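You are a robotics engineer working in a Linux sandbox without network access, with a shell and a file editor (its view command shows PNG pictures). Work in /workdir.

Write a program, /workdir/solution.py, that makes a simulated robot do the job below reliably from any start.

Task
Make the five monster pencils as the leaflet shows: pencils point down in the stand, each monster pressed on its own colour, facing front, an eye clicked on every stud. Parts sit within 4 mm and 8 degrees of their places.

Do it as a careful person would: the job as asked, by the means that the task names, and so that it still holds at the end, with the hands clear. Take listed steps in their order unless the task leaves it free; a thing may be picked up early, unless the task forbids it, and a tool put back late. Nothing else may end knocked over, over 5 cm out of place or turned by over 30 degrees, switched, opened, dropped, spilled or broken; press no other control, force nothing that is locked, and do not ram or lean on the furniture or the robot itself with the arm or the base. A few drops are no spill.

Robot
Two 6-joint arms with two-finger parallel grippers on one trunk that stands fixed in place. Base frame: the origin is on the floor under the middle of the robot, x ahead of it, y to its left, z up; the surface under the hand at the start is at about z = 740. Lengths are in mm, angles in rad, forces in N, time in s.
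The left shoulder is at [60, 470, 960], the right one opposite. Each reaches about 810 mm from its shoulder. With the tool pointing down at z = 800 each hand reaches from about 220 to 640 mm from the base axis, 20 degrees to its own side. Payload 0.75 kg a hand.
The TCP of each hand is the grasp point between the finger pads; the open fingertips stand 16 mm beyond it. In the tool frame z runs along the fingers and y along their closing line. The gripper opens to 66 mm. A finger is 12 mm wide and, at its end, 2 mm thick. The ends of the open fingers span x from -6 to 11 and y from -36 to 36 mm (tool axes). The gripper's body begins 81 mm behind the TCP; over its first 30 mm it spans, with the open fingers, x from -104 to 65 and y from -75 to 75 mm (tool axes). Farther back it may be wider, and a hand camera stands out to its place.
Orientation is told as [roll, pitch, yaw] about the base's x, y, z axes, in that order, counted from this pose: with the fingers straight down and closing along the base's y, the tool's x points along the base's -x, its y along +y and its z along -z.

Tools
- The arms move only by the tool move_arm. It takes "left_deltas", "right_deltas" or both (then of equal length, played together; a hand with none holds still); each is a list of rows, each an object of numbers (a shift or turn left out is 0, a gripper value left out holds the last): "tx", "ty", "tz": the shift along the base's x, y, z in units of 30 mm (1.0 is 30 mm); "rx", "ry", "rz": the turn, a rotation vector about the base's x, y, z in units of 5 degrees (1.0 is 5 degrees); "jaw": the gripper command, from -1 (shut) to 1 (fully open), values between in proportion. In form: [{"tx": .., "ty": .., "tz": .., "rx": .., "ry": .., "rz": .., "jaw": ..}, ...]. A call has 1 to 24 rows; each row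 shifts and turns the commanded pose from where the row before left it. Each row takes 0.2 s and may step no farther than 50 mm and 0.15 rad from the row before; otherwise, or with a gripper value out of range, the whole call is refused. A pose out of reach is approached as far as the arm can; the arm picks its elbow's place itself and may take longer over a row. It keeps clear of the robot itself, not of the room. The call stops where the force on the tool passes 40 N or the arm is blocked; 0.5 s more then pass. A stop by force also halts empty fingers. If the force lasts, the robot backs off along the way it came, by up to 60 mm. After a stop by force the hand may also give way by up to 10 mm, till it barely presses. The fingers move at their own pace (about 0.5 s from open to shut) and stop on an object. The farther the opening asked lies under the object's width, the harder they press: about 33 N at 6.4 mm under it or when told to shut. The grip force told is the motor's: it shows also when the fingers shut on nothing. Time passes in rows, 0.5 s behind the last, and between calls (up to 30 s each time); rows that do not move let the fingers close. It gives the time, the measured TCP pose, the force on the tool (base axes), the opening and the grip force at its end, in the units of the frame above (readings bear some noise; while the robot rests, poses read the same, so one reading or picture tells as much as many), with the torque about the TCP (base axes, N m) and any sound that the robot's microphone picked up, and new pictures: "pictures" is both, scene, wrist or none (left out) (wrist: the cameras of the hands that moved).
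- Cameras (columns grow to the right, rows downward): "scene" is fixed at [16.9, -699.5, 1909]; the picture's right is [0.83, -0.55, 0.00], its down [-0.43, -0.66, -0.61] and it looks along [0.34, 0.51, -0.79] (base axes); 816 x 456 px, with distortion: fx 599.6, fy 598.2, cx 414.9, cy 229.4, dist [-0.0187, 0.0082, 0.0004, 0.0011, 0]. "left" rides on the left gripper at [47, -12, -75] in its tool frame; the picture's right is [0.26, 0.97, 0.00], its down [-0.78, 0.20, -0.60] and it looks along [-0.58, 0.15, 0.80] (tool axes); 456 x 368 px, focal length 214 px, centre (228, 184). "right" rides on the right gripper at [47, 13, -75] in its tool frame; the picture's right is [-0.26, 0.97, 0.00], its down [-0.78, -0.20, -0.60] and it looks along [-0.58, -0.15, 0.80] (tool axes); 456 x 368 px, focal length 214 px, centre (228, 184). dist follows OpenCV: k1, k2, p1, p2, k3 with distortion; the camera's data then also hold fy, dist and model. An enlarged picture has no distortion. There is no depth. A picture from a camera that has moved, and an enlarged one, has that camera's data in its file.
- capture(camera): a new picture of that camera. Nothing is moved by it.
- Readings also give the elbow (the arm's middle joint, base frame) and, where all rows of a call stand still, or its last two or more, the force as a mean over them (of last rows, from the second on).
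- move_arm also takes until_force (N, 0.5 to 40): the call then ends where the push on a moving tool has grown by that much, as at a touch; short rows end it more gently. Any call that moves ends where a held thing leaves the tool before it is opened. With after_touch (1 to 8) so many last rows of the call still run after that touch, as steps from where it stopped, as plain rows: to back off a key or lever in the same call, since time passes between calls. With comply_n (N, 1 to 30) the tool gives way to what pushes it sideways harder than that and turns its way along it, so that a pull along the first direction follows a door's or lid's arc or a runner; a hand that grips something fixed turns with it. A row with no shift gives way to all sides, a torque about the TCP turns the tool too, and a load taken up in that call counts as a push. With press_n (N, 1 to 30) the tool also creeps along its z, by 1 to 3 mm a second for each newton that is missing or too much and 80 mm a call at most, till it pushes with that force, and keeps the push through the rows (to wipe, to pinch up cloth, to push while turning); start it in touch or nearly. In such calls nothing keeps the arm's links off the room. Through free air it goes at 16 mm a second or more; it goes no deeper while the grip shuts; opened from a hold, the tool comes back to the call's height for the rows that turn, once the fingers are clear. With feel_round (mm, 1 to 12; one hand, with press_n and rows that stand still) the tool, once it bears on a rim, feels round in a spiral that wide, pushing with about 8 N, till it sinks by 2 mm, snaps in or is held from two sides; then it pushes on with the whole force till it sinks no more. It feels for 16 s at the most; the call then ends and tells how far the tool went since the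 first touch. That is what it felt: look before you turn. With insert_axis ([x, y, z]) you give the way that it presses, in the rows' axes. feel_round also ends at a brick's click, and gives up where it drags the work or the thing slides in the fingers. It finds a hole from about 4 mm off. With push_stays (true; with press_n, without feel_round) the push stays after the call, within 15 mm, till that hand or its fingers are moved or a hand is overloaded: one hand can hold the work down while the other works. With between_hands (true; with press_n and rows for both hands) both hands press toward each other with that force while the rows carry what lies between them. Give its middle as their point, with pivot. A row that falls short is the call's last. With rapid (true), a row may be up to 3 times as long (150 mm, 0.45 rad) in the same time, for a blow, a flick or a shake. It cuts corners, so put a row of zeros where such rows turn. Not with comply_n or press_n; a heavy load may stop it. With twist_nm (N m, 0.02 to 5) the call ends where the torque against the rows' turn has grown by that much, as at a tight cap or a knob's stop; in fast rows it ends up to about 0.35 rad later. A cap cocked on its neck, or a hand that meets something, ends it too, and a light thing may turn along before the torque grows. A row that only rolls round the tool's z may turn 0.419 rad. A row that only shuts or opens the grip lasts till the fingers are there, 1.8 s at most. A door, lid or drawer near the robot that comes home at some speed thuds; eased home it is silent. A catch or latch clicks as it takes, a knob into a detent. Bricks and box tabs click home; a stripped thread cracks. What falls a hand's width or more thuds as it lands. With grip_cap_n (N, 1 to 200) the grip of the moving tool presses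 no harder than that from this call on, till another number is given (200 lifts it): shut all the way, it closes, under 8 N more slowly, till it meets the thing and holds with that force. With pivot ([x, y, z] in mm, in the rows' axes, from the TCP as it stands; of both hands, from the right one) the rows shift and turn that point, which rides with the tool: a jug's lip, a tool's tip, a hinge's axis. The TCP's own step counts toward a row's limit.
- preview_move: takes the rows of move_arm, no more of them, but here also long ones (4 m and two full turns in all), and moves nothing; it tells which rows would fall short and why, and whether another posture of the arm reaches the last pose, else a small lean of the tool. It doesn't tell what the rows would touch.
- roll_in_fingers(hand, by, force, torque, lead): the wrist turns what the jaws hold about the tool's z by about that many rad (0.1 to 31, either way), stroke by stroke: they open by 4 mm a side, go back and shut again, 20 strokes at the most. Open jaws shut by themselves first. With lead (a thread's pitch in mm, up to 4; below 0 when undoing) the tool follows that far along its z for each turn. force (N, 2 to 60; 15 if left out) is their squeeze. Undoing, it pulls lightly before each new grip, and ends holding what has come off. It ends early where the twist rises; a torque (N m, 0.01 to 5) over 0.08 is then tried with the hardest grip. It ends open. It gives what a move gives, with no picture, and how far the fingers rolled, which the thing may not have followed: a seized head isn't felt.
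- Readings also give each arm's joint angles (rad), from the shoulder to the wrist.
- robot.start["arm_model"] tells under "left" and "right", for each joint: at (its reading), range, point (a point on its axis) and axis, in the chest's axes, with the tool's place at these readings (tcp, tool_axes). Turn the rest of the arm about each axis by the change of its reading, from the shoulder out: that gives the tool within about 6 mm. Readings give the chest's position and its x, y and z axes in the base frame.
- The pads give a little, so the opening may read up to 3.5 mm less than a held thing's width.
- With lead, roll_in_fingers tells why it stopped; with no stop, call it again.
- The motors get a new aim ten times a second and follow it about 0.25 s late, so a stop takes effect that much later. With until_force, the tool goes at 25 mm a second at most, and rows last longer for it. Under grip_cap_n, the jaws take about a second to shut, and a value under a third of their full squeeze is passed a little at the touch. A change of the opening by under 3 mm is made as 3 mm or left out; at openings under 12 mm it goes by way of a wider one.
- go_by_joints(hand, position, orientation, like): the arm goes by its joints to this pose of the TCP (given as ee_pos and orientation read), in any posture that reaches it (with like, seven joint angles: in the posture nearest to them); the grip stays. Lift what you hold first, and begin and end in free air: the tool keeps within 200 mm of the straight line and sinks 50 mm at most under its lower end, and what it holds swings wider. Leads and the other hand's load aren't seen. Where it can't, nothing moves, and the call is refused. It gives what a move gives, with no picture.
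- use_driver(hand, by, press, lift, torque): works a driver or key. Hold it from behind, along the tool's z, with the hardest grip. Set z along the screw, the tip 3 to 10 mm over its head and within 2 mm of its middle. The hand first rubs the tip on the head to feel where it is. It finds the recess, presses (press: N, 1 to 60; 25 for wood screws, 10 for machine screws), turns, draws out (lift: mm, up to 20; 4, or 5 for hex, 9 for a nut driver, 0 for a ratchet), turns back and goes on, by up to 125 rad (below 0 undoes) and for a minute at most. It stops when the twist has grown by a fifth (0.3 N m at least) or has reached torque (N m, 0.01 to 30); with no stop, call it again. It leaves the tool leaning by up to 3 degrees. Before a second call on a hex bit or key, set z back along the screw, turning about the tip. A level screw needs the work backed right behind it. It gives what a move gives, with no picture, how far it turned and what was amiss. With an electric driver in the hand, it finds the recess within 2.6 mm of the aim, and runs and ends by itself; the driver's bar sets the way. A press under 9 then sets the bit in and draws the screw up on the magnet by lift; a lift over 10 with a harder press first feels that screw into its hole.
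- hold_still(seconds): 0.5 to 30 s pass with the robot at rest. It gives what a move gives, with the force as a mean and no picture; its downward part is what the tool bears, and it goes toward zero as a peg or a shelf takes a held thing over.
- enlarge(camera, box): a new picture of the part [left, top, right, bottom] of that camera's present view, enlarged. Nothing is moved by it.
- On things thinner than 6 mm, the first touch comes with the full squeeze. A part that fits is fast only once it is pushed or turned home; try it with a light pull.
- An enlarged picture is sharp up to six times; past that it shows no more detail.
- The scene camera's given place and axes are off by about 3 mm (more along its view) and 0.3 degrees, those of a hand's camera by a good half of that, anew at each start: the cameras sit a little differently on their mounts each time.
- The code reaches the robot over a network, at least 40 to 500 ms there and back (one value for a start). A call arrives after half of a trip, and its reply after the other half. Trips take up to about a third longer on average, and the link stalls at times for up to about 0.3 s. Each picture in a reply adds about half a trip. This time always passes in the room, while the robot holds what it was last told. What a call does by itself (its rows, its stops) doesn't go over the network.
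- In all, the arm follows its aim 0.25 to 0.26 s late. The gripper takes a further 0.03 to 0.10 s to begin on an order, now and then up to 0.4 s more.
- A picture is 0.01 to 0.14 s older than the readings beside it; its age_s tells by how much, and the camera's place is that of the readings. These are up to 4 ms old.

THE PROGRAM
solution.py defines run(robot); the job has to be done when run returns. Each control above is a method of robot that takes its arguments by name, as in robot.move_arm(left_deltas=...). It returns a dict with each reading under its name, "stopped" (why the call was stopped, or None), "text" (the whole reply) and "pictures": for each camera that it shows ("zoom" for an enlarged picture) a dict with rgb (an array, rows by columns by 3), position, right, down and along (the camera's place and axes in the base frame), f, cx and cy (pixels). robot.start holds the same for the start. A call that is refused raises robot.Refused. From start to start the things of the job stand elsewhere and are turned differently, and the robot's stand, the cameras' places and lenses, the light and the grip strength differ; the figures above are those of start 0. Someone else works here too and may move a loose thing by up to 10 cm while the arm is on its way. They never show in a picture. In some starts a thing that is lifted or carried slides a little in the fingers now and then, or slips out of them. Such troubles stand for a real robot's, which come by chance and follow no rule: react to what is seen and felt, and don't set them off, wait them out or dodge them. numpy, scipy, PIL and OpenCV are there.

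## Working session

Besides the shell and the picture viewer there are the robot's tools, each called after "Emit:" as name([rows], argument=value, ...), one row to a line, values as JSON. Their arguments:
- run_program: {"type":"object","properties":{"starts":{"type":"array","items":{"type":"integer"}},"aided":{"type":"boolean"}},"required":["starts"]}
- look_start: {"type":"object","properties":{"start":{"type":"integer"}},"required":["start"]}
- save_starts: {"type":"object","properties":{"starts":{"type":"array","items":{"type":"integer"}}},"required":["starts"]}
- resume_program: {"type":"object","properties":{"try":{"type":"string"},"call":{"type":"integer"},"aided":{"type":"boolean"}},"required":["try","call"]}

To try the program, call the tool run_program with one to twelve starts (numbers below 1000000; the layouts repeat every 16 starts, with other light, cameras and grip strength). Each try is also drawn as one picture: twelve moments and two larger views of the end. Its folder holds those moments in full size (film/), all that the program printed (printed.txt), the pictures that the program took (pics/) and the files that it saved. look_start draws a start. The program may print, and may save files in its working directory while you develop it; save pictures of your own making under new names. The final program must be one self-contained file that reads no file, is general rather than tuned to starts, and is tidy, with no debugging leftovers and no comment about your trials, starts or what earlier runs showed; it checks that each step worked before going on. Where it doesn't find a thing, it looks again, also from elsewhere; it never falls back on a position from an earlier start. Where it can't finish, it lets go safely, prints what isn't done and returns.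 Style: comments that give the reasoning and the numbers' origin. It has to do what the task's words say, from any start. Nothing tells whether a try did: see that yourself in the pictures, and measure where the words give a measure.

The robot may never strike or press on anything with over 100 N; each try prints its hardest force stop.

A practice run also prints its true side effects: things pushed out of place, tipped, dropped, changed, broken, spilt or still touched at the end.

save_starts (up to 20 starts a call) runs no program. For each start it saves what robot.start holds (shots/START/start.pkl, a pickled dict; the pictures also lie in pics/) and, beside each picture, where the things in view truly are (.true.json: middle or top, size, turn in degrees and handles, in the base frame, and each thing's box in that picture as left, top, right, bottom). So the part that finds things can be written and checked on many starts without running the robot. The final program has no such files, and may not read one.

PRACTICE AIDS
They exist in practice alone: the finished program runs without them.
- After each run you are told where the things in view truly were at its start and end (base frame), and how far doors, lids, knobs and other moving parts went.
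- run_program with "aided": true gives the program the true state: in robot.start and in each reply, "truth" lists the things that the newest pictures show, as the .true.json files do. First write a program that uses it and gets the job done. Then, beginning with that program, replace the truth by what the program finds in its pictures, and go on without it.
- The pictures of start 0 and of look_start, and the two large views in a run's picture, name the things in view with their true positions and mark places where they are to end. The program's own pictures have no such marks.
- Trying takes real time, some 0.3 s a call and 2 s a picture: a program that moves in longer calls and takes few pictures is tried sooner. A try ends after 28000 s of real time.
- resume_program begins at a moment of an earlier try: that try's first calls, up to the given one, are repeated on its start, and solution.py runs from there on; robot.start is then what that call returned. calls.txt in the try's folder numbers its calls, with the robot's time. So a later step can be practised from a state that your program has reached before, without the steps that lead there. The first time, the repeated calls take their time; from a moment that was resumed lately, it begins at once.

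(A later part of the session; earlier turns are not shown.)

```bash
cd /workdir && for r in 64 75; do echo "=== $r"; grep -nE "^==|TROUBLE|BLOCKED|monster \[|choose|grip |>>" runs/031_start$r/o.txt | cut -c1-230; done
```

```text
=== 64
61:  found green monster [ 518.  -238.   793.5] 1.0
62:  found purple monster [ 608.  -196.   793.5] 0.98
63:  found orange monster [ 518.  -313.   793.5] 0.93
64:  found blue monster [ 608.  -349.   793.5] 0.99
65:  found red monster [ 605.  -274.   793.5] 0.99
69:== stand_pencil green pencil time 236.8
70:  choose 0.97 0.97 None
71:  grip green pencil left az 0.0 tilt 70.0 slant 0.0 xz -0.94 cost 0.97
88:   pencil in grip [12.2 -1.9  9.4] -0.07 [1.3 4.3 0. ]
118:== check_pencil green pencil time 386.9
123:== stand_pencil purple pencil time 401.4
124:  choose 1.56 1.56 None
125:  grip purple pencil left az 0.0 tilt 80.0 slant 0.0 xz -0.98 cost 1.56
141:   pencil in grip [11.5  7.7  7.6] 0.1 [1.  3.3 0. ]
162:   BLOCKED
177:   pencil in grip [11.5  7.9  7.6] -0.25 [0.8 3.  0. ]
196:   BLOCKED
203:TROUBLE the purple pencil does not go into its hole 229
205:    >> 234 stopped in row 10 (left hand): the force on the tool passed its limit at 40 N (the readings are from after the stop); the commanded pose is now the measured one
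206:TROUBLE the left arm was stopped: stopped in row 10 (left hand): the force on the tool passed its limit at 40 N (the readings are from after the stop); the commanded pose is now the measured one 234
261:  found green monster [ 515.  -241.   793.5] 1.0
262:  found purple monster [ 605.  -205.   793.5] 0.95
263:  found orange monster [ 521.  -310.   793.5] 0.88
264:  found blue monster [ 608.  -349.   793.5] 0.98
265:  found red monster [ 602.  -274.   793.5] 0.98
268:== stand_pencil purple pencil time 722.2
269:  choose 2.08 2.08 None
270:  grip purple pencil left az 0.0 tilt 70.0 slant 0.0 xz -0.94 cost 2.08
287:   pencil in grip [12.1 -2.   9.6] 0.17 [1.3 0.6 0. ]
315:== check_pencil purple pencil time 860.9
320:== stand_pencil orange pencil time 873.2
321:  choose 0.83 0.83 None
322:  grip orange pencil left az 0.0 tilt 70.0 slant 0.0 xz -0.94 cost 0.83
338:   pencil in grip [11.5 -0.9  9.8] -0.91 [0.5 1.4 0. ]
369:== check_pencil orange pencil time 975.5
374:== stand_pencil blue pencil time 988.2
375:  choose 1.54 1.54 None
376:  grip blue pencil left az 0.0 tilt 70.0 slant 0.0 xz -0.94 cost 1.54
392:   pencil in grip [13.1  4.   8.8] -0.55 [0.4 1.1 0. ]
425:== check_pencil blue pencil time 1108.0
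430:== stand_pencil red pencil time 1119.3
431:  choose 2.81 2.81 None
432:  grip red pencil left az 0.0 tilt 80.0 slant 0.0 xz -0.98 cost 2.81
448:   pencil in grip [13.2 -0.4 10. ] 0.13 [0.5 0.6 0. ]
484:== check_pencil red pencil time 1249.3
490:== press_monster green monster time 1274.1
495:   monster [ 526.7 -240.   791. ] 2.95 pair 0.0 scores 0.84 0.6 0.05 miss 0.13 lean [0. 0.] ([530.0, -242.0, 792.0], 9.0, 0)
496:  choose 2.61 inf (array([400. , -19. , 772.5]), np.float64(-90.0))
497:  grip green monster right az 90.0 tilt 34.0 slant 0.0 xz -0.56 cost 0.9
539:   monster [401.2 -17.8 776.9] -87.19 pair -90.0 scores 0.9 0.32 0.01 miss 1.12 lean [0. 0.] ([404.0, -19.0, 776.0], -84.0, 1)
540:TROUBLE the green monster is not as it should be 592
557:  found green monster [395.  -19.  793.5] 0.88
558:  found purple monster [ 608.  -199.   793.5] 0.97
559:  found orange monster [ 521.  -310.   793.5] 0.92
560:  found blue monster [ 608.  -349.   793.5] 0.98
561:  found red monster [ 605.  -280.   793.5] 0.99
564:== press_monster green monster time 1485.0
570:   monster [401.1 -18.5 777.1] -82.22 pair -90.0 scores 0.89 0.3 0.02 miss 1.06 lean [0. 0.] ([404.0, -19.0, 776.0], -84.0, 1)
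571:TROUBLE the green monster is not as it should be 633
587:  found green monster [395.  -19.  793.5] 0.86
588:  found purple monster [ 605.  -205.   793.5] 0.96
589:  found orange monster [ 521.  -310.   793.5] 0.89
590:  found blue monster [ 608.  -352.   793.5] 0.99
591:  found red monster [ 605.  -280.   793.5] 0.99
594:== press_monster green monster time 1601.6
600:   monster [400.2 -17.4 776.6] -85.87 pair -90.0 scores 0.89 0.37 0.01 miss 0.61 lean [0. 0.] ([404.0, -19.0, 776.0], -84.0, 1)
601:TROUBLE the green monster is not as it should be 672
618:  found green monster [395.  -19.  793.5] 0.9
619:  found purple monster [ 608.  -196.   793.5] 0.97
620:  found orange monster [ 521.  -310.   793.5] 0.9
621:  found blue monster [ 608.  -349.   793.5] 0.98
622:  found red monster [ 602.  -274.   793.5] 1.0
625:== press_monster green monster time 1716.2
631:   monster [400.  -17.1 777. ] -89.84 pair -90.0 scores 0.9 0.37 0.01 miss 0.13 lean [0. 0.] ([404.0, -19.0, 776.0], -84.0, 1)
632:TROUBLE the green monster is not as it should be 714
=== 75
61:  found green monster [ 524.  -145.   799.5] 1.0
62:  found purple monster [ 614.  -112.   799.5] 1.0
63:  found orange monster [ 524.  -223.   799.5] 0.71
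64:  found blue monster [ 614.  -256.   799.5] 1.0
65:  found red monster [ 614.  -184.   799.5] 1.0
69:== stand_pencil green pencil time 241.3
70:  choose 1.13 1.13 None
71:  grip green pencil left az 0.0 tilt 70.0 slant 0.0 xz -0.94 cost 1.13
88:   pencil in grip [12.   0.3 11.6] 0.35 [ 2.  -0.6  0. ]
118:== check_pencil green pencil time 391.3
123:== stand_pencil purple pencil time 401.4
124:  choose 1.42 1.42 None
125:  grip purple pencil left az 0.0 tilt 70.0 slant 0.0 xz -0.94 cost 1.42
141:   pencil in grip [11.7 -0.  10.8] 0.19 [2.3 0.4 0. ]
170:== check_pencil purple pencil time 531.1
175:== stand_pencil orange pencil time 542.2
176:  choose 0.87 0.87 None
177:  grip orange pencil left az 0.0 tilt 70.0 slant 0.0 xz -0.94 cost 0.87
193:   pencil in grip [12.2  1.  11.6] 0.86 [1.5 0.2 0. ]
222:== check_pencil orange pencil time 657.1
227:== stand_pencil blue pencil time 669.4
228:  choose 0.84 0.84 None
229:  grip blue pencil left az 0.0 tilt 70.0 slant 0.0 xz -0.94 cost 0.84
245:   pencil in grip [11.8 -0.1 10.6] -0.24 [ 1.3 -0.1  0. ]
273:== check_pencil blue pencil time 787.4
278:== stand_pencil red pencil time 796.6
279:  choose 1.21 1.21 None
280:  grip red pencil left az 0.0 tilt 70.0 slant 0.0 xz -0.94 cost 1.21
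296:   pencil in grip [11.8 -0.3 11.2] 0.28 [ 1.7 -0.5  0. ]
324:== check_pencil red pencil time 918.2
329:== press_monster green monster time 929.2
335:   monster [ 534.3 -144.3  794.3] 7.38 pair 0.0 scores 0.77 0.52 0.05 miss 0.15 lean [0. 0.] ([530.0, -142.0, 792.0], 9.0, 0)
336:  choose 2.35 inf (array([363. ,  79. , 778.5]), np.float64(60.0))
337:  grip green monster right az 0.0 tilt 28.0 slant 0.0 xz -0.47 cost 0.59
381:   monster [363.6  80.6 779.3] 62.51 pair 60.0 scores 0.85 0.32 0.01 miss 0.02 lean [0. 0.] ([359.0, 82.0, 776.0], 62.0, 1)
382:TROUBLE the green monster is not as it should be 426
400:  found green monster [362.   80.  799.5] 0.85
401:  found purple monster [ 614.  -106.   799.5] 1.0
402:  found orange monster [ 521.  -217.   799.5] 0.63
403:  found blue monster [ 611.  -256.   799.5] 0.99
404:  found red monster [ 605.  -184.   799.5] 0.98
407:== press_monster green monster time 1137.3
414:   monster [364.2  81.3 779. ] 63.58 pair 60.0 scores 0.87 0.3 0.02 miss 0.66 lean [0. 0.] ([359.0, 82.0, 776.0], 62.0, 1)
415:TROUBLE the green monster is not as it should be 470
432:  found green monster [359.   83.  799.5] 0.65
433:  found purple monster [ 611.  -112.   799.5] 0.97
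434:  found orange monster [ 521.  -220.   799.5] 0.75
435:  found blue monster [ 611.  -256.   799.5] 0.99
436:  found red monster [ 611.  -178.   799.5] 0.98
439:== press_monster green monster time 1270.2
446:   monster [363.8  80.8 779.4] 59.78 pair 60.0 scores 0.86 0.3 0.01 miss 1.0 lean [0. 0.] ([359.0, 82.0, 776.0], 62.0, 1)
447:TROUBLE the green monster is not as it should be 512
465:  found green monster [362.   80.  799.5] 0.84
466:  found purple monster [ 611.  -106.   799.5] 0.98
467:  found orange monster [ 527.  -220.   799.5] 0.63
468:  found blue monster [ 611.  -256.   799.5] 0.98
469:  found red monster [ 605.  -184.   799.5] 0.99
472:== press_monster green monster time 1406.8
478:   monster [364.5  81.2 778. ] 62.83 pair 60.0 scores 0.88 0.33 0.02 miss 0.5 lean [0. 0.] ([359.0, 82.0, 776.0], 62.0, 1)
479:TROUBLE the green monster is not as it should be 552
```

View /workdir/runs/031_start68/film.png

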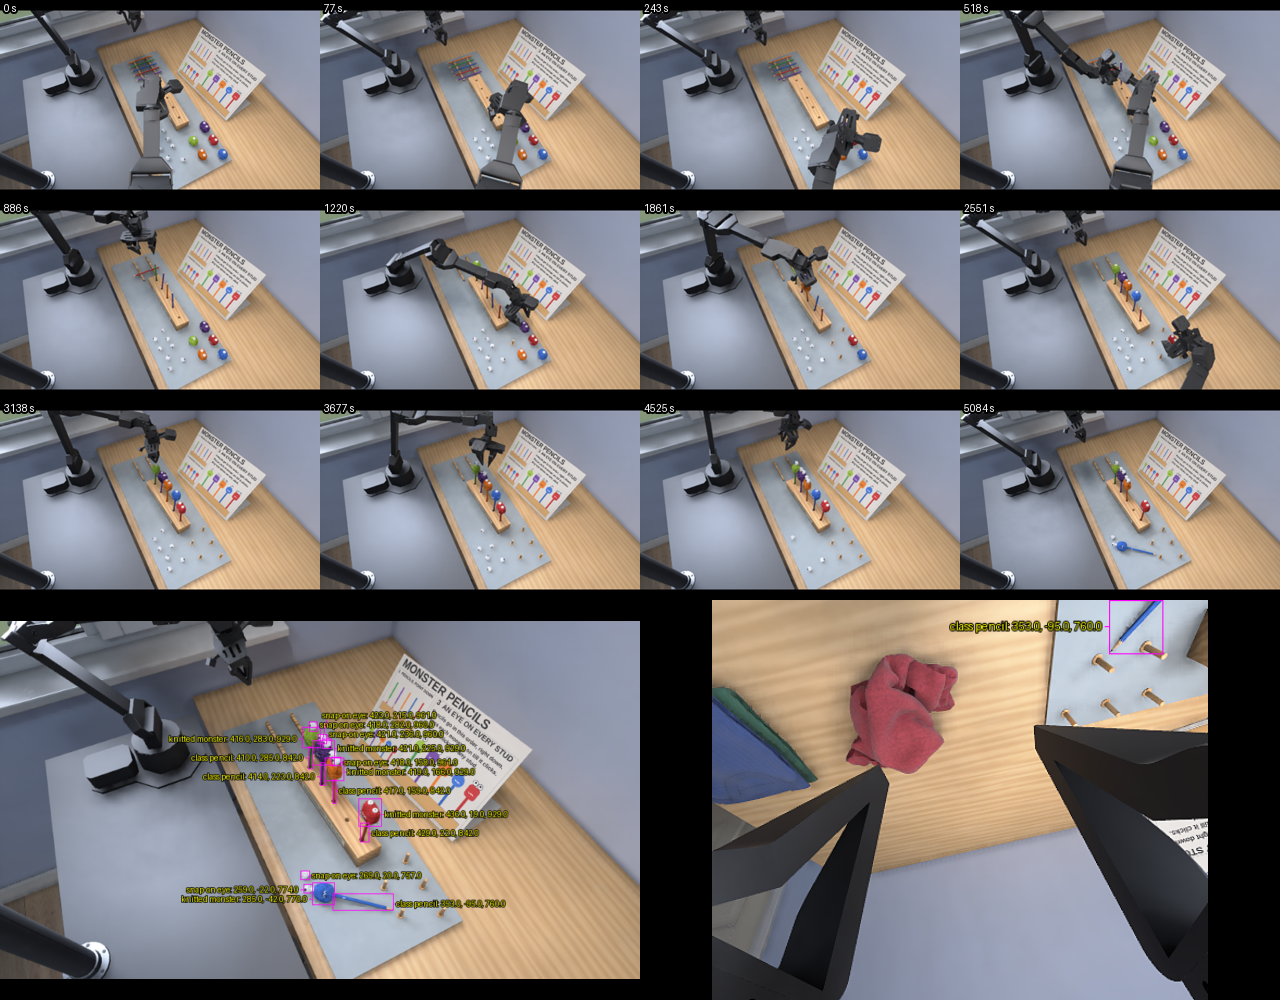

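```bash
cd /workdir && sed -n 123,206p runs/031_start64/o.txt | cut -c1-170
```

```text
== stand_pencil purple pencil time 401.4
  choose 1.56 1.56 None
  grip purple pencil left az 0.0 tilt 80.0 slant 0.0 xz -0.98 cost 1.56
  travel left [517.9 235.1 820.9] 2 room 4.48
   pencil line [ 0.  -0.3 14. ] 0.51 0.31
   settle left 0 [-1.4 -1.  -4.2] [ 0.2  0.7 -0.1]
   settle left 1 [ 0.3 -0.6  0.5] [-0.7  0.   0.2]
   gripped purple pencil 3.7 [-0.2 -0.6 -0.6] [-0.9 -1.5 -2.2] ('T', array([-3. ,  0.6, -6.5]), 0, 90)
   lifted [-0.3  1.4 43.3] ('T', array([-2.3,  2. , -6.2]), 151, 90)
  travel left [514.   84.9 929.6] 2 room 8.28
  face right [519.4  85.  856.5] 1.17
  travel right [529.4  16.  898.6] 0 room 19.61
   pencil line [-5.6  0.   4. ] 0.02 0.29
   hole [1.  4.5 0. ] 0.48
  face right [520.4  89.5 856.5] 2.45
  travel right [462.7 -31.1 902.4] 2 room 20.25
   pencil line [-0.1  7.7  8. ] -0.07 0.3
   hole [1. 0. 0.] 0.36
   pencil in grip [11.5  7.7  7.6] 0.1 [1.  3.3 0. ]
  travel right [ 308.1 -406.6 1049.2] 1 room 24.02
    down [ 0.1 -0.  22.6] [ 0.1  0.1 -0.2] lag 2.78 [-4.6  9.   2.3]
    down [ 0.1  0.4 19.3] [ 0.4  0.2 -0.1] lag 2.98 [-5.9  9.3  3.4]
    down [-0.3 -0.4 13.8] [-0.   0.3 -0.1] lag 2.27 [-4.   8.7  3.3]
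    down [ 0.1 -1.1 11.9] [-0.3  0.1  0. ] lag 3.35 [-2.9  4.9  2.5]
    down [ 0.3  0.1 10.1] [ 0.  -0.   0.2] lag 2.92 [-3.1  5.1  2.9]
    down [ 0.  -0.2  9.1] [ 0.1 -0.   0.2] lag 3.57 [-2.7  6.9  2.7]
    down [-0.2 -0.3  7.4] [-0.1  0.1  0.2] lag 4.09 [-1.9  4.8  3.8]
    down [-0.6 -0.1  5.3] [0.  0.1 0.2] lag 4.12 [-3.3  5.9  3.3]
    down [0.6 0.3 5. ] [ 0.3 -0.5  0.2] lag 3.6 [-4.3  8.6  4.5]
    down [ 0.7 -0.   4.9] [ 0.2 -0.5  0.2] lag 4.87 [-5.1  8.8  4.5]
    down [ 0.8 -0.5  4.8] [-0.  -0.5  0.3] lag 6.16 [-3.2  6.7  7.9]
    down [ 0.8 -0.6  4.8] [-0.  -0.5  0.3] lag 7.65 [-5.2  8.3  8.6]
    down [ 0.8 -0.6  4.8] [ 0.1 -0.5  0.3] lag 7.66 [-3.8  6.6 10.1]
    down [ 1.1 -0.7  4.9] [ 0.1 -0.5  0.3] lag 8.85 [-2.4  5.3 11.2]
    down [ 1.1 -0.9  4.8] [ 0.1 -0.5  0.3] lag 9.04 [-2.9  4.6 11.2]
    down [ 0.7 -0.5  4.6] [ 0.1 -0.2  0.5] lag 9.1 [ 0.9  0.8 11.6]
    down [ 0.6 -0.5  4.5] [ 0.2 -0.1  0.4] lag 10.71 [-0.4  1.3 13.4]
    down [ 0.6 -0.6  4.5] [ 0.2 -0.1  0.4] lag 12.22 [-1.9  3.6 14.2]
   depth [ 0.6 -0.6  4.5]
   BLOCKED
    draw [-0.3  0.6  0. ] 0.16 [0.1 0.2 0. ] [ 3.6 -6.8 -4.5]
    draw [-0.1  1.2  0. ] 2.08 [ 0.5  0.1 -0. ] [ 4.6 -7.4 -5.4]
    draw [-0.   0.8  0. ] 6.07 [0.1 0.1 0.1] [ 4.1 -5.3 -5.7]
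    draw [-0.2  0.7  0. ] 10.68 [-0.1  0.1  0.3] [ 3.2 -4.2 -5.5]
    draw [-0.2  0.3  0. ] 16.15 [-0.  -0.1  0.3] [ 3.6 -5.8 -4.7]
    draw [0.3 0.  0. ] 21.1 [-0.  -0.3  0.2] [ 0.6 -0.5 -5.5]
  face right [519.4  85.  856.5] 1.4
  travel right [541.2  18.8 898.6] 0 room 27.41
   pencil line [-7.7 -0.   2. ] 0.44 0.29
   hole [0.5 4.5 0. ] 0.55
  face right [519.9  89.5 856.5] 1.98
  travel right [462.2 -31.1 902.4] 2 room 18.37
   pencil line [-0.   0.2  0. ] -0.36 0.3
   hole [2.  0.5 0. ] 0.39
   pencil in grip [11.5  7.9  7.6] -0.25 [0.8 3.  0. ]
  travel right [ 308.1 -406.6 1049.2] 1 room 21.2
    down [-0.  -0.1 26.3] [-0.  -0.4 -0.4] lag 3.62 [-0.2 -1.2  2.6]
    down [-0.6 -0.  21.4] [-0.2 -0.1 -0.4] lag 3.81 [-0.4  0.6  2.9]
    down [-0.6 -0.3 17. ] [-0.3 -0.  -0.4] lag 3.75 [0.2 0.3 3. ]
    down [-0.3  0.5 12.1] [-0.1  0.1 -0.5] lag 3.45 [-2.1  2.4  3.1]
    down [-0.3 -0.1  7.3] [-0.2  0.1 -0.7] lag 3.05 [-1.6  2.   3.3]
    down [-0.5  0.3  4.8] [-0.1  0.2 -0.7] lag 2.98 [-2.7  3.2  3.1]
    down [ 0.  -0.1  4.5] [-0.2 -0.  -0.7] lag 3.75 [-2.   2.1  3.7]
    down [ 0.9 -0.7  4.5] [-0.2 -0.2 -0.9] lag 4.59 [-2.4  3.3  5.6]
    down [ 1.1 -1.   4.4] [-0.6 -0.2 -0.8] lag 4.65 [-0.2  0.5  6.8]
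    down [ 1.2 -0.6  4.5] [-0.7 -0.2 -0.7] lag 4.86 [ 1.  -1.   7.1]
    down [1.1 0.1 4.3] [-0.5 -0.1 -0.6] lag 5.01 [-1.   2.6  9.2]
    down [1.1 0.  4.3] [-0.6 -0.  -0.5] lag 5.02 [-1.1  3.9 10.9]
    down [ 1.  -0.   4.3] [-0.4  0.1 -0.6] lag 6.76 [-1.7  1.7 11.1]
    down [ 1.  -0.4  4.2] [-0.3  0.1 -0.7] lag 8.15 [-0.6  0.7 12.6]
    down [ 0.9 -0.4  4.1] [-0.1  0.3 -0.9] lag 9.86 [-2.6  4.  14.2]
    down [ 0.7 -0.5  4. ] [-0.3  0.5 -0.6] lag 11.25 [-2.7  5.6 15.5]
   depth [ 0.7 -0.5  4. ]
   BLOCKED
    draw [0.1 0.7 0. ] 0.09 [ 0.3  0.  -0. ] [ 0.7 -2.2 -3.6]
    draw [-0.6  1.7  0. ] 0.46 [0.5 0.3 0.1] [ 2.5 -4.6 -5.1]
    draw [-0.3  1.5  0. ] 3.32 [0.5 0.2 0.2] [ 0.  -1.3 -5.9]
    draw [ 0.7 -0.3  0. ] 10.87 [-0.4 -0.2  0.3] [ 3.6 -4.7 -5.9]
    draw [-0.4 -0.6  0. ] 15.24 [-0.1 -0.2  0.2] [ 2.9 -2.9 -5.6]
    draw [-0.2 -0.6  0. ] 20.84 [-0.1 -0.4  0.3] [ 2.4 -4.9 -5.5]
TROUBLE the purple pencil does not go into its hole 229
  travel left [516.8 226.9 818.8] 2 room -4.65
    >> 234 stopped in row 10 (left hand): the force on the tool passed its limit at 40 N (the readings are from after the stop); the commanded pose is now the measured on
TROUBLE the left arm was stopped: stopped in row 10 (left hand): the force on the tool passed its limit at 40 N (the readings are from after the stop); the commanded pose
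```

```bash
cd /workdir && for r in 68 71; do echo "=== $r"; grep -nE "^==|TROUBLE|BLOCKED|  monster \[|choose.*array|grip .*cost|>>|CLICK" runs/031_start$r/o.txt | grep -v "_pencil" | grep -v "grip .* pencil" | sed 's/np.float64//; s/array//' | cut -c1-175; done
```

```text
=== 68
332:== press_monster green monster time 1016.5
337:   monster [435.  -90.2 791.5] 10.57 pair 0.0 scores 0.76 0.48 0.1 miss 0.28 lean [0. 0.] ([430.0, -92.0, 792.0], 9.0, 0)
339:  grip green monster left az -78.0 tilt 34.0 slant 0.0 xz -0.56 cost 1.58
381:    >> 437 heard: snap
383:   CLICK [  3.5  -0.8 -27.8]
390:== turn_front green monster time 1125.1
395:   monster [427.9 300.4 930.8] 2.01 pair -0.54 scores 0.83 0.39 0.11 miss 0.58 lean [ 0.  -1.7] ([428.0, 299.0, 929.0], 1.0, 2)
397:== press_monster purple monster time 1146.3
403:   monster [517.6 -51.9 793.3] -0.36 pair 2.0 scores 0.69 0.5 0.46 miss 0.26 lean [0. 0.] ([514.0, -55.0, 792.0], 0.0, 0)
405:  grip purple monster left az -66.0 tilt 34.0 slant 0.0 xz -0.56 cost 3.7
446:    >> 513 heard: snap
448:   CLICK [  3.1  -2.  -28.9]
456:== turn_front purple monster time 1301.0
461:   monster [436.3 233.6 929.7] 2.23 pair 1.39 scores 0.65 0.35 0.35 miss 0.2 lean [ 0.1 -2.3] ([435.0, 232.0, 929.0], 2.0, 5)
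463:== press_monster orange monster time 1329.0
469:   monster [ 432.9 -164.   793.2] -0.11 pair -2.0 scores 0.64 0.46 0.1 miss 0.06 lean [0. 0.] ([429.0, -167.0, 792.0], -4.0, 0)
471:  grip orange monster right az 78.0 tilt 60.0 slant 0.0 xz -0.87 cost 2.84
512:   BLOCKED
539:   BLOCKED
546:TROUBLE the orange monster does not go onto its pencil 621
596:== press_monster orange monster time 1637.1
602:   monster [276.7  95.  776.2] 23.25 pair 24.0 scores 0.72 0.32 0.15 miss 0.15 lean [0. 0.] ([275.0, 94.0, 776.0], 24.0, 0)
604:  grip orange monster left az -174.0 tilt 34.0 slant 0.0 xz -0.56 cost 2.28
638:    >> 738 heard: snap
640:   CLICK [  5.4  -4.4 -28.7]
647:== turn_front orange monster time 1780.1
652:   monster [428.7 162.4 930. ] 50.47 pair 52.81 scores 0.69 0.45 0.14 miss 0.41 lean [ 2.9 -2.4] ([428.0, 160.0, 929.0], 51.0, 5)
653:  grip orange monster left az 0.0 tilt 34.0 slant 0.0 xz -0.56 cost 0.9
680:   monster [421.5 156.6 921. ] 26.77 pair 2.59 scores 0.54 0.22 0.13 miss 0.66 lean [-0.   1.9] ([409.0, 155.0, 929.0], 24.0, 5)
681:TROUBLE the orange monster is not as it should be 788
703:== turn_front orange monster time 1963.2
709:TROUBLE the orange monster is not on its pencil 827
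730:== turn_front orange monster time 2080.9
736:   monster [412.5 159.6 927.2] 17.86 pair 36.59 scores 0.51 0.41 0.11 miss 3.82 lean [-3.3  2.7] ([409.0, 155.0, 929.0], 24.0, 5)
737:  grip orange monster left az -102.0 tilt 28.0 slant 0.0 xz -0.47 cost 2.59
758:   monster [412.9 158.6 929.6] 10.61 pair 10.84 scores 0.69 0.4 0.13 miss 0.29 lean [-1.8  3.1] ([413.0, 158.0, 929.0], 8.0, 4)
759:  grip orange monster left az -102.0 tilt 34.0 slant 0.0 xz -0.56 cost 1.72
780:   monster [420.8 160.7 929.2] -3.41 pair -0.82 scores 0.78 0.36 0.1 miss 0.67 lean [0.  3.2] ([420.0, 160.0, 929.0], 0.0, 3)
781:  grip orange monster left az -84.0 tilt 28.0 slant 0.0 xz -0.47 cost 1.37
802:   monster [421.7 160.9 930.1] 8.28 pair 6.64 scores 0.7 0.37 0.17 miss 0.57 lean [-0.4  2.1] ([419.0, 159.0, 929.0], 9.0, 4)
804:== press_monster blue monster time 2316.3
810:   monster [ 516.1 -201.6  793.8] -15.05 pair 0.0 scores 0.94 0.64 0.45 miss 0.12 lean [0. 0.] ([512.0, -205.0, 792.0], -14.0, 0)
812:  grip blue monster right az 84.0 tilt 46.0 slant 0.0 xz -0.72 cost 1.42
854:    >> 1011 heard: snap
856:   CLICK [ -0.    4.6 -28.3]
866:== turn_front blue monster time 2458.3
872:   monster [429.9  89.9 929.5] 7.2 pair 6.46 scores 0.96 0.41 0.34 miss 0.67 lean [ 0.  -0.3] ([427.0, 88.0, 929.0], 7.0, 4)
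874:== press_monster red monster time 2496.6
880:   monster [ 515.3 -126.5  793.6] 4.79 pair 6.0 scores 0.62 0.52 0.37 miss 0.07 lean [0. 0.] ([512.0, -130.0, 792.0], 4.0, 0)
882:  grip red monster right az 90.0 tilt 40.0 slant 0.0 xz -0.64 cost 0.96
905:TROUBLE the thing at [420.  30. 939.] is not as expected 1072
945:== press_monster red monster time 2738.8
952:   monster [273.6  57.3 777. ] 38.36 pair 32.0 scores 0.64 0.38 0.29 miss 0.19 lean [0. 0.] ([272.0, 56.0, 776.0], 30.0, 2)
954:  grip red monster right az 84.0 tilt 40.0 slant 0.0 xz -0.64 cost 0.96
999:    >> 1191 heard: snap
1001:   CLICK [  1.2   1.5 -27.1]
1010:== turn_front red monster time 2902.4
1016:   monster [414.2  23.4 929.2] -3.65 pair -4.91 scores 0.56 0.43 0.3 miss 1.07 lean [-0.1 -0.3] ([413.0, 22.0, 929.0], -4.0, 2)
1017:  grip red monster right az 90.0 tilt 40.0 slant 0.0 xz -0.64 cost 1.23
1042:   monster [415.8  22.7 929.7] 4.19 pair 1.35 scores 0.64 0.29 0.36 miss 0.02 lean [-0.   0.1] ([415.0, 20.0, 929.0], 3.0, 3)
1044:== press_eye green monster time 3023.1
1049:  grip white eye left az -40.0 tilt 12.0 slant -3.08 xz -0.2 cost 0.16
1080:   BLOCKED
1101:   BLOCKED
1105:TROUBLE the eye does not click onto the green monster 1318
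1139:== press_eye green monster time 3297.7
1145:  grip white eye left az -50.0 tilt 12.0 slant -8.42 xz -0.15 cost 0.18
1174:    >> 1413 heard: snap
1177:   CLICK [ 1.2 -0.1  1. ]
1185:== press_eye purple monster time 3415.9
1190:TROUBLE no clear way for the left arm 1425
1209:== press_eye purple monster time 3546.3
1217:  grip white eye left az -130.0 tilt 12.0 slant 3.08 xz -0.2 cost 0.26
1247:    >> 1506 heard: snap
1249:   CLICK [ 0.9 -0.9  0.7]
1257:== press_eye purple monster time 3677.3
1259:  grip white eye left az -20.0 tilt 20.0 slant 19.6 xz -0.0 cost 1.5
1284:    >> 1551 heard: snap
1287:   CLICK [ 0.7 -0.1  0. ]
1295:== press_eye orange monster time 3765.6
1301:  grip white eye left az -150.0 tilt 12.0 slant 0.0 xz -0.21 cost 0.31
1353:   NO CLICK [  2.5  -0.4 -87.4]
1354:   BLOCKED
1384:   NO CLICK [-0.1 -0.9 -2.1]
1385:   BLOCKED
1389:TROUBLE the eye does not click onto the orange monster 1664
1430:== press_eye orange monster time 4126.1
1435:  grip white eye left az -150.0 tilt 20.0 slant 0.0 xz -0.34 cost 0.31
1463:    >> 1773 heard: snap
1465:   CLICK [ 0.9 -1.5 -0.8]
1474:== press_eye orange monster time 4252.3
1479:  choose 2.74 inf (([333.8, -10. , 760.2]), (-60.0))
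1480:  grip white eye right az -170.0 tilt 12.0 slant 0.0 xz -0.21 cost 0.24
1515:  grip white eye left az -10.0 tilt 20.0 slant -19.6 xz -0.0 cost 1.5
1549:    >> 1876 heard: snap
1551:   CLICK [ 2.4 -0.3 -0.6]
1559:== press_eye blue monster time 4490.7
1563:TROUBLE the eye is not where it was 1887
1582:== press_eye blue monster time 4612.9
1587:  grip white eye right az 30.0 tilt 36.0 slant 0.0 xz -0.59 cost 1.46
1607:   BLOCKED
1608:    >> 1953 heard: snap
1620:TROUBLE the thing at [418. 100. 938.] is not as expected 1964
1625:    >> 1973 heard: pop
1655:== press_eye blue monster time 4844.5
1660:TROUBLE the eye is not where it was 2023
1679:== press_eye blue monster time 4997.3
1684:  grip white eye left az -70.0 tilt 20.0 slant 19.6 xz -0.0 cost 2.65
1700:TROUBLE the thing at [421.  72. 961.] is not as expected 2086
=== 71
329:== press_monster green monster time 894.3
334:   monster [ 431.5 -238.8  791.4] 11.43 pair 0.0 scores 0.93 0.51 0.08 miss 0.05 lean [0. 0.] ([430.0, -242.0, 792.0], 9.0, 0)
336:  grip green monster right az 66.0 tilt 52.0 slant 0.0 xz -0.79 cost 2.92
382:    >> 420 heard: snap
384:   CLICK [  4.7   4.  -27.4]
394:== turn_front green monster time 1008.1
400:   monster [416.5 159.2 927.8] 0.6 pair 1.24 scores 0.94 0.43 0.05 miss 0.19 lean [0.  1.5] ([418.0, 156.0, 929.0], 0.0, 3)
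402:== press_monster purple monster time 1038.7
408:   monster [ 516.6 -201.   790.3] 0.39 pair 2.0 scores 0.67 0.5 0.48 miss 0.06 lean [0. 0.] ([515.0, -205.0, 792.0], 0.0, 0)
410:  grip purple monster right az 72.0 tilt 40.0 slant 0.0 xz -0.64 cost 1.62
453:    >> 494 heard: snap
455:   CLICK [  1.4   2.  -28.2]
465:== turn_front purple monster time 1158.8
470:   monster [424.2  93.7 927.3] -1.08 pair -0.12 scores 0.64 0.42 0.45 miss 0.2 lean [0.  1.6] ([423.0, 90.0, 929.0], 1.0, 2)
472:== press_monster orange monster time 1173.7
477:   monster [ 433.1 -313.6  790.6] -2.5 pair -2.0 scores 0.6 0.47 0.06 miss 0.1 lean [0. 0.] ([430.0, -317.0, 792.0], -3.0, 0)
479:  grip orange monster right az 90.0 tilt 40.0 slant 0.0 xz -0.64 cost 1.02
520:    >> 562 heard: snap
522:   CLICK [  3.3   3.1 -27.6]
531:== turn_front orange monster time 1276.0
536:   monster [430.8  21.7 926.8] 1.58 pair -0.6 scores 0.64 0.32 0.06 miss 0.33 lean [ 0.  -0.4] ([429.0, 18.0, 929.0], 0.0, 2)
538:== press_monster blue monster time 1299.6
543:   monster [ 517.8 -351.1  790.7] -15.27 pair 0.0 scores 0.95 0.65 0.45 miss 0.12 lean [0. 0.] ([515.0, -355.0, 792.0], -14.0, 0)
545:  grip blue monster right az 90.0 tilt 34.0 slant 0.0 xz -0.56 cost 0.97
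589:    >> 633 heard: snap
591:   CLICK [  2.5   3.  -28. ]
600:== turn_front blue monster time 1400.0
605:   monster [432.5 -44.8 927.6] 4.26 pair 2.34 scores 0.92 0.56 0.42 miss 0.46 lean [ 0.  -0.6] ([430.0, -49.0, 929.0], 4.0, 2)
606:  grip blue monster right az 90.0 tilt 34.0 slant 0.0 xz -0.56 cost 1.27
627:   monster [436.3 -46.2 927.5] 0.28 pair 0.36 scores 0.95 0.53 0.41 miss 0.57 lean [ 0. -1.] ([434.0, -50.0, 929.0], 0.0, 4)
629:== press_monster red monster time 1480.6
634:   monster [ 517.3 -275.7  790.8] 6.33 pair 6.0 scores 0.57 0.48 0.37 miss 0.4 lean [0. 0.] ([515.0, -280.0, 792.0], 5.0, 0)
636:  grip red monster right az 90.0 tilt 34.0 slant 0.0 xz -0.56 cost 0.93
673:    >> 727 heard: snap
675:   CLICK [  2.4   3.6 -28.4]
683:== turn_front red monster time 1573.8
688:   monster [ 432.4 -104.3  927.2] 4.26 pair 3.6 scores 0.55 0.35 0.44 miss 0.07 lean [-0.3  1.4] ([430.0, -108.0, 929.0], 3.0, 3)
689:  grip red monster right az 90.0 tilt 34.0 slant 0.0 xz -0.56 cost 1.32
710:   monster [ 423.9 -102.9  927.2] 1.78 pair -1.32 scores 0.59 0.43 0.41 miss 0.04 lean [-0.   2.7] ([422.0, -106.0, 929.0], 1.0, 2)
712:== press_eye green monster time 1652.6
717:  grip white eye left az 80.0 tilt 20.0 slant 19.6 xz -0.0 cost 1.74
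755:   NO CLICK [ 1.4 -0.9 -1.7]
756:   BLOCKED
785:   NO CLICK [ 0.8  0.5 -2.5]
786:   BLOCKED
787:    >> 853 heard: snap
792:TROUBLE the eye does not click onto the green monster 857
801:    >> 865 stopped in row 24 (left hand): the force on the tool passed its limit at 44 N (the readings are from after the stop); the commanded pose is now the measured one
802:TROUBLE the left arm was stopped: stopped in row 24 (left hand): the force on the tool passed its limit at 44 N (the readings are from after the stop); the commanded pose 
804:    >> 866 heard: pop
805:    >> 866 stopped in row 11 (left hand): the force on the tool passed its limit at 48 N (the readings are from after the stop); the commanded pose is now the measured one
806:TROUBLE the left arm was stopped: stopped in row 11 (left hand): the force on the tool passed its limit at 48 N (the readings are from after the stop); the commanded pose 
830:== press_eye green monster time 1920.2
835:TROUBLE the eye is not where it was 914
```

```bash
cd /workdir && sed -n '1044,1105p;1139,1190p' runs/031_start68/o.txt | sed 's/array//' | cut -c1-200
```

```text
== press_eye green monster time 3023.1
  face right [334.2 -16.  760.2] 0.24
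  travel right [320.2 -25.1 806. ] 1 room 23.07
   eye [334.4 -19.5 760.2] -17.36 scores 0.92 0.64 9.39 ([330.0, -21.0, 758.0], -17.0, 0)
  choose 0.16 0.16 None
  grip white eye left az -40.0 tilt 12.0 slant -3.08 xz -0.2 cost 0.16
  travel right [ 308.1 -406.6 1049.2] 1 room 29.06
   look [-12 -60   0] 21.12 [29.4] -1.56
  travel left [301.5 -67.  814.3] 1 room 29.42
   look [0 0 0] 40.09 [18.7] 0.0
  travel left [333.4 -15.  808.7] 0 room 18.65
   twice [333.9 -19.8 759.1] dz -1.1 miss 0.27 scores 0.89 0.98
   settle left 1 [-1.1 -0.6 -1.8] [ 0.3 -0.2  0.4]
   settle left 6 [-0.3 -1.2  2. ] [-0.6  0.2  0.1]
   gripped white eye 17.4 [-1.  -1.2 -1.7] [-1.9 -1.  -2.2] ('T', ([3.9, 0.2, 0.1]), 1, 0)
   lifted [-3.1 -0.3 45.6] ('T', ([ 4.9, -0.1, -0.3]), 1, 1)
   look [ 0 60  0] 34.58 [46.3] -2.0
  travel left [ 429.1  338.7 1002.3] 2 room 24.15
   look [-18   0   0] 25.35 [36.9] 0.45
  travel left [ 423.1  276.6 1008.3] 0 room 36.94
   twice [415.4 279.6 951.8] dz -1.04 miss 0.04 scores 0.6 0.76
   hover 0 ('T', ([0.9, 1.2, 1.4]), 1, 0) ('T', array([0.4, 0.6, 0.8]), 2, 4)
    down [ 0.3 -0.4 27.6] [-0.4 -0.1  0. ] lag 6.88 [2.  0.  3.5]
    down [ 0.2  0.4 22. ] [ 0.1  0.6 -0.5] lag 6.91 [0.1 0.2 2.7]
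    down [ 0.2 -0.1 15.5] [ 0.2  1.6 -0.4] lag 5.02 [-1.7  0.4  0.7]
    down [-0.   0.  14.2] [ 0.2  1.8 -0. ] lag 6.92 [-0.5 -0.9  3.2]
    down [-0.8  0.5 10.8] [0.4 2.1 0.1] lag 7.95 [1.3 0.  4.2]
    down [-0.6  0.3  7.9] [ 0.6  2.4 -0.3] lag 7.62 [-0.5  0.3  2.6]
    down [-0.8  0.4  7.6] [ 0.6  2.4 -0.3] lag 7.83 [0.3 0.1 2.5]
    down [ 0.7 -0.1  7.5] [0.4 2.  0.1] lag 7.6 [-0.2  0.   2.5]
    down [-0.2  0.3  6.7] [ 0.6  2.2 -0.3] lag 7.45 [-2.4  1.4  0.3]
    down [-0.1  0.4  5.2] [ 0.7  2.4 -0.3] lag 9.06 [-3.1  1.2  3.3]
    down [ 0.7 -1.2  5. ] [ 0.4  2.6 -0.3] lag 9.86 [-5.4  2.6  3.4]
    down [ 1.1 -0.4  4.8] [ 0.7  2.6 -0.4] lag 11.61 [-4.6  3.1  6.2]
    down [0.7 0.4 4.8] [ 1.1  2.7 -0.4] lag 14.69 [-4.2  2.2  7.6]
   at ('T', ([ 3.5, -0.2,  1.3]), 16, 3) ('T', array([-0.6,  0.6,  1.8]), 2, 5)
   BLOCKED
    draw [-0.5  0.6  0. ] 3.05 [-0.1 -0.4  0.4] [ 7.2 -3.6 -0.7]
    draw [-0.5  0.5  0. ] 8.26 [-0.4 -1.1  0.2] [ 4.2 -2.6 -2.3]
    draw [-0.6  0.2  0. ] 15.07 [-1.  -1.9  0.3] [ 3.3 -2.4 -1.8]
   look [ 0 60  0] 34.68 [46.3] -2.0
  travel left [ 436.6  336.2 1001.2] 0 room 22.25
   look [-12   0   0] 24.92 [34.9] 0.3
  travel left [ 425.2  276.3 1006.1] 0 room 34.92
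   twice [415.8 279.6 951.8] dz -0.06 miss 0.02 scores 0.77 0.87
   hover 0 ('T', ([ 3.2, -0.4,  2.2]), 16, 1) ('T', array([0.8, 0.6, 0.8]), 3, 4)
    down [ 0.6  0.3 26.7] [ 0.4  0.2 -0.2] lag 5.37 [1.5 0.2 3.1]
    down [-1.4  0.7 20.2] [0.7 1.  0.3] lag 7.31 [1.5 0.5 3.7]
    down [-0.1  0.3 13.9] [1.  1.5 0.1] lag 5.56 [-0.9  0.8  3.1]
    down [ 0.1  0.2 11. ] [ 1.3  1.8 -0.3] lag 4.94 [-2.3  1.4  1.1]
    down [ 0.3 -0.   9.5] [1.3 1.9 0. ] lag 6.55 [-0.6  0.7  2.5]
    down [ 0.5 -0.1  6.8] [1.5 2.2 0. ] lag 6.08 [0.  1.8 1.3]
    down [0.5 0.  5.5] [1.6 2.4 0. ] lag 7.66 [-1.6  1.4  4. ]
    down [ 0.3 -0.1  5.2] [1.6 2.4 0. ] lag 10.33 [-4.   2.   5.9]
    down [ 1.1 -0.5  4.6] [1.5 2.4 0.1] lag 11.93 [-3.7  1.1  8.9]
    down [ 1.1 -0.6  4.4] [1.5 2.4 0.1] lag 14.81 [-2.1  0.5 12.5]
   at ('T', ([ 3.3, -0.3,  0.8]), 16, 2) ('T', array([0.8, 0.6, 1.8]), 3, 4)
   BLOCKED
    draw [-1.5  0.9  0. ] 3.01 [-0.1 -0.2  0.4] [ 8.3 -4.8  0.5]
    draw [-1.2  1.1  0. ] 10.06 [-0.5 -1.2  0.1] [ 6.2 -2.7  0.7]
    draw [-1.3  1.1  0. ] 17.14 [-1.1 -2.1  0.1] [ 3.3 -2.6 -2.1]
TROUBLE the eye does not click onto the green monster 1318
== press_eye green monster time 3297.7
  face left [289.2 104.  760.2] 0.59
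  travel right [ 308.1 -406.6 1049.2] 0 room 190.06
  travel left [299.9 113.6 802.3] 1 room 23.21
   eye [270.2 107.3 760.2] 165.84 scores 1.2 0.69 8.89 ([270.0, 105.0, 758.0], 165.0, 0)
  choose 0.18 0.18 None
  grip white eye left az -50.0 tilt 12.0 slant -8.42 xz -0.15 cost 0.18
   look [-18 -60   0] 25.9 [23.3] -1.28
  travel left [272.9 161.4 819.8] 0 room 19.72
   look [12  0  0] 39.73 [27.] 0.37
  travel left [281.   96.1 806.5] 0 room 25.27
   twice [270.8 107.8 759.4] dz -0.76 miss 0.09 scores 1.01 0.97
   settle left 0 [ 0.2  1.3 -4. ] [ 0.2 -0.2 -0.1]
   settle left 4 [-0.4 -0.   0.8] [ 0.  -0.1  0.2]
   gripped white eye 17.4 [-0.5  0.  -0.8] [ 0.2 -0.3 -1.1] ('T', ([0.8, 1.8, 0.4]), 0, 1)
   lifted [-0.9  1.4 48.2] ('T', ([0.9, 1.1, 0.7]), 0, 1)
   look [ 0 60  0] 33.35 [43.4] -1.99
  travel left [417.3 340.5 996.3] 1 room 24.69
   look [-24   0   0] 33.66 [39.1] 0.71
  travel left [ 439.3  281.  1008.6] 0 room 36.21
   twice [416.6 279.6 951.3] dz -0.45 miss 0.17 scores 0.66 0.84
   hover 0 ('T', ([1.5, 0.6, 2.2]), 0, 1) ('T', array([1.6, 0.6, 0.3]), 4, 4)
    down [-1.3 -1.6 27.7] [-0.3  0.  -0.2] lag 6.25 [ 0.9 -1.   4.1]
    down [ 0.5 -0.7 21.4] [ 0.3  0.3 -0.3] lag 5.02 [-0.9  1.1  2.3]
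    down [ 0.4 -0.6 15.4] [ 0.6  1.1 -0.1] lag 4.21 [-3.   1.2  0. ]
    down [ 0.9  0.9 11.9] [ 1.2  1.5 -0.1] lag 2.97 [-3.6  1.2 -1. ]
    down [0.8 1.2 9.9] [ 1.3  1.8 -0.1] lag 3.4 [-3.   2.5  0. ]
    down [-0.2 -0.8  9.4] [ 1.3  1.9 -0.1] lag 2.9 [-0.9  0.7  1.3]
    down [-0.8 -0.4  8.8] [ 1.4  2.  -0.1] lag 3.58 [ 0.8 -0.4  3.8]
    down [-0.8 -0.4  8.4] [ 1.4  2.  -0.1] lag 3.6 [0.9 1.  2.5]
    down [-0.3  1.2  7.5] [ 1.9  1.9 -0.2] lag 3.08 [-1.5  1.2  2. ]
    down [ 0.5 -0.4  5.2] [ 1.9  1.9 -0. ] lag 3.63 [-0.3  0.   3.9]
    down [-0.6  0.1  3. ] [ 2.   2.1 -0.1] lag 5.95 [ 1.5 -1.5  3.8]
    down [ 0.2 -0.3  2.4] [ 1.9  1.9 -0. ] lag 8.49 [-0.9  0.8  5.9]
    down [ 0.8 -0.7  1.9] [1.9 1.9 0. ] lag 10.36 [-5.7  2.5  5.9]
    >> 1413 heard: snap
    down [ 1.2 -0.1  1. ] [ 2.1  1.9 -0.1] lag 12.3 [-3.6  2.9 11.5]
   at ('T', ([1.1, 1.1, 2. ]), 0, 3) ('T', array([0.6, 0.6, 1.3]), 5, 4)
   CLICK [ 1.2 -0.1  1. ]
   relaxed [418.9 279.2 962.1] 4.0 [ 3.1 -1.5  5.7] 17.4 ('T', ([1.9, 1.2, 2.1]), 0, 3)
   opened [-0.1  0.2 -0.1] 26.4 ('T', ([1.9, 1.2, 1.1]), 1, 4)
    draw [-0.2 -0.2  0. ] 3.84 [-0.3 -0.4  0.5] [ 5.6 -2.7 -1.9]
    draw [-1.5  0.2  0. ] 8.4 [-0.4 -0.6  0.5] [ 4.1 -3.  -3.3]
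    draw [-1.1 -0.6  0. ] 16.01 [-0.8 -1.6  0.1] [ 3.  -1.2 -2.1]
   left [-1.2  0.3 -0.6] 0.74 ('T', ([1.9, 1.2, 1.1]), 1, 4) ([416.0, 280.0, 929.0], -3.0, 4) ([417.0, 278.0, 961.0], 3.0, 4)
CHECKPOINT 1421 1421
== press_eye purple monster time 3415.9
  face left [334.2  29.  760.2] 0.5
  travel left [319.9  31.  802.3] 2 room 15.76
   eye [334.3  32.2 760.2] 25.24 scores 1.13 0.73 9.16 ([330.0, 30.0, 758.0], 24.0, 0)
  face left [280.2  12.  760.2] 0.22
TROUBLE no clear way for the left arm 1425
```

```bash
cd /workdir && sed -n '712,792p' runs/031_start71/o.txt | sed 's/array//' | cut -c1-200
```

```text
== press_eye green monster time 1652.6
  face right [ 350.2 -103.   756.7] 0.35
  travel right [ 332.6 -113.2  799.2] 2 room 18.86
   eye [ 331.8 -105.4  756.7] -164.97 scores 0.94 0.58 9.53 ([332.0, -108.0, 758.0], 195.0, 0)
  choose 1.74 1.74 None
  grip white eye left az 80.0 tilt 20.0 slant 19.6 xz -0.0 cost 1.74
  travel right [ 308.1 -406.6 1049.2] 1 room 13.78
   look [-18 -60  -8] 24.42 [15.] -1.23
  travel left [304.8 -31.8 789.3] 1 room 15.01
   look [0 0 0] 41.24 [26.6] 0.09
  travel left [327.9 -89.1 802.3] 0 room 17.94
   twice [ 330.7 -104.1  759.4] dz 2.66 miss 0.04 scores 0.83 0.88
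   settle left 0 [ 0.8 -0.8 -1.6] [-0.  -0.3 -0.1]
   settle left 1 [-0.4 -0.6  0.3] [-0.   0.3  0.1]
   gripped white eye 17.3 [-0.5  0.6 -0.1] [-1.2 -1.9 -0.3] ('T', ([-1.3,  2.9, -1.6]), -363, 6)
   lifted [ 1.1 -1.7 45.9] ('T', ([-1.2,  1.2, -0.8]), -364, 6)
   look [ 0 60  0] 30.62 [64.4] -1.98
  travel left [ 426.6  210.  1024.1] 2 room 30.16
   look [-18   0   0] 24.85 [33.7] 0.64
  travel left [ 434.9  151.7 1002.7] 0 room 33.74
   twice [412.6 160.6 949.1] dz -0.71 miss 0.16 scores 0.89 0.88
   hover 0 ('T', ([ 2.7,  3.6, -1.3]), -4, 5) ('T', array([-2.4,  3.6, -1.9]), 3, 5)
    down [ 0.3  0.  24.9] [0.9 0.3 0.2] lag 7.42 [-4.8  4.6 -1.2]
    down [ 0.2  0.3 19.5] [1.4 0.6 0.4] lag 8.0 [ 1.5 -2.4  3.6]
    down [-0.3  1.  12.6] [2.  0.9 0.7] lag 9.34 [-9.5 11.  -3.3]
    down [0.4 0.3 9.3] [2.2 1.1 0.7] lag 7.41 [-9.  10.8 -3.6]
    down [-0.2 -0.3  9.3] [2.2 1.1 0.6] lag 7.52 [-8.3 10.7 -3.7]
    down [ 0.1 -0.7  8.7] [2.2 1.1 0.6] lag 8.84 [-2.9  4.   1.6]
    down [ 0.5 -0.3  7.9] [2.4 0.9 0.6] lag 8.94 [ 2.2 -1.8  3.8]
    down [ 0.2 -0.6  7.1] [2.4 0.9 0.6] lag 8.78 [-5.5  6.8 -0.8]
    down [ 0.1 -0.7  6.9] [2.5 0.9 0.6] lag 8.74 [1.1 0.6 3.1]
    down [0.7 0.1 5.2] [2.8 0.8 1. ] lag 9.89 [0.4 0.2 3. ]
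    down [-0.4  0.7  2.8] [3.1 1.2 0.6] lag 11.04 [-0.1  0.9  3.3]
    down [-0.5 -0.2  2. ] [3.1 1.1 0.6] lag 12.69 [-1.2  3.6  5.7]
    down [ 0.4 -0.7  1.3] [3.  0.9 0.5] lag 14.54 [ 0.3 -0.9  7.6]
   at ('T', ([ 3.2,  3.4, -1. ]), -4, 9) ('T', array([-1.4,  4.6, -0.9]), 4, 5)
    press [1.3 0.1 0.1] [3.4 0.5 1. ] lag 16.81 [ 2.9 -4.2 14. ]
    press [ 0.2 -0.1 -0.4] [3.1 1.3 0.7] lag 20.29 [-6.6  4.8 16.3]
    press [ 0.2 -0.1 -0.7] [2.5 1.9 1. ] lag 24.01 [-6.2  7.3 17.2]
    press [ 0.1 -0.4 -0.8] [2.3 2.1 1. ] lag 27.43 [-3.9  2.7 21. ]
    press [ 1.1 -1.  -1.2] [2.1 1.9 0.9] lag 30.85 [-6.1  3.5 23.3]
    press [ 1.3 -1.  -1.3] [2.1 1.9 0.8] lag 34.31 [-10.2   9.5  23.6]
    press [ 1.4 -0.9 -1.7] [2.1 1.9 1. ] lag 37.64 [-6.   5.2 28.4]
   NO CLICK [ 1.4 -0.9 -1.7]
   BLOCKED
    draw [-1.7 -0.6  0. ] 0.59 [-0.6  0.4 -0.5] [ 6.2 -8.   2.8]
    draw [-1.2 -0.3  0. ] 2.62 [-0.7  0.3 -1.1] [-0.9  0.7 -3.5]
    draw [0.1 0.5 0. ] 9.02 [-1.  -0.5 -1.1] [  8.9 -11.    0.9]
    draw [0.8 0.9 0. ] 14.51 [-1.4 -0.8 -1.9] [ 7.  -7.7 -0.4]
   look [ 0 60  0] 30.62 [64.4] -1.99
  travel left [ 422.7  211.4 1023.4] 0 room 20.62
   look [-24   0   0] 25.64 [34.9] 0.79
  travel left [ 437.   152.2 1002. ] 0 room 34.86
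   twice [412.7 159.9 949.6] dz 0.51 miss 0.17 scores 0.89 0.87
   hover 0 ('T', ([ 2.9,  3.4, -1.7]), -3, 3) ('T', array([-2.3,  3.9, -1.4]), 3, 5)
    down [ 0.2 -0.3 24.7] [0.6 0.2 0.4] lag 7.92 [ 2.5 -1.1  2.2]
    down [-0.2 -0.1 18.1] [1.2 0.8 0.4] lag 7.57 [-5.1  5.5 -0.2]
    down [-0.4 -0.  15.1] [1.5 1.  0.4] lag 9.72 [ 1.4 -0.7  2.8]
    down [-0.7  0.4 10.2] [2.  1.3 0.7] lag 8.25 [-6.2  7.7 -1.5]
    down [-0.2  0.2  9.5] [1.9 1.3 0.7] lag 10.01 [-1.8  2.1  1.2]
    down [ 0.6 -0.6  5. ] [2.1 1.4 0.9] lag 8.3 [-8.3  9.  -2. ]
    down [0.3 1.1 2.7] [2.7 1.5 0.9] lag 9.82 [ 2.3 -2.1  4.3]
    down [-0.   0.8  0.3] [2.8 1.5 1.3] lag 9.99 [-2.8  4.   3.8]
    down [-0.3  0.4  0.1] [2.8 1.7 0.9] lag 12.13 [-6.2  6.8  4.1]
    down [ 0.4 -0.2 -0.6] [2.6 1.6 0.9] lag 13.85 [-4.5  5.   7.1]
   at ('T', ([ 2.4,  3.2, -2.3]), -3, 4) ('T', array([-1.3,  3.9, -0.4]), 4, 5)
    press [ 0.6 -0.6 -1.1] [2.6 1.5 1.3] lag 16.62 [-6.2  5.7 10.1]
    press [ 1.1 -1.1 -1.4] [2.6 1.6 0.9] lag 19.18 [-7.6  6.4 13.2]
    press [ 1.  -1.2 -1.6] [2.6 1.6 0.9] lag 22.48 [-5.9  5.  16.3]
    press [ 0.7 -1.3 -1.7] [2.8 1.5 0.8] lag 25.9 [-5.6  4.7 19.3]
    press [ 0.7 -1.1 -1.8] [2.9 1.5 0.8] lag 29.44 [ 2.3 -4.4 29.4]
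    press [ 0.3 -0.7 -2.1] [2.8 1.8 0.9] lag 33.02 [-4.2  2.6 29.9]
    press [ 0.8  0.5 -2.5] [2.6 2.2 1.1] lag 36.67 [-10.7   8.7  30.1]
   NO CLICK [ 0.8  0.5 -2.5]
   BLOCKED
    >> 853 heard: snap
    draw [-0.5  0.6  0. ] 0.52 [-0.1  0.1 -0.3] [ 10.7 -11.6   4.2]
    draw [-0.9  0.1  0. ] 1.01 [-0.4  0.4 -1.2] [ 10.1 -11.5   0.5]
    draw [-0.9 -0.3  0. ] 4.87 [-0.7  0.2 -1.1] [ 0.6 -1.2 -6. ]
    draw [-0.6 -0.5  0. ] 12.93 [-1.5 -0.5 -1.3] [  8.2 -10.3   0.1]
TROUBLE the eye does not click onto the green monster 857
```

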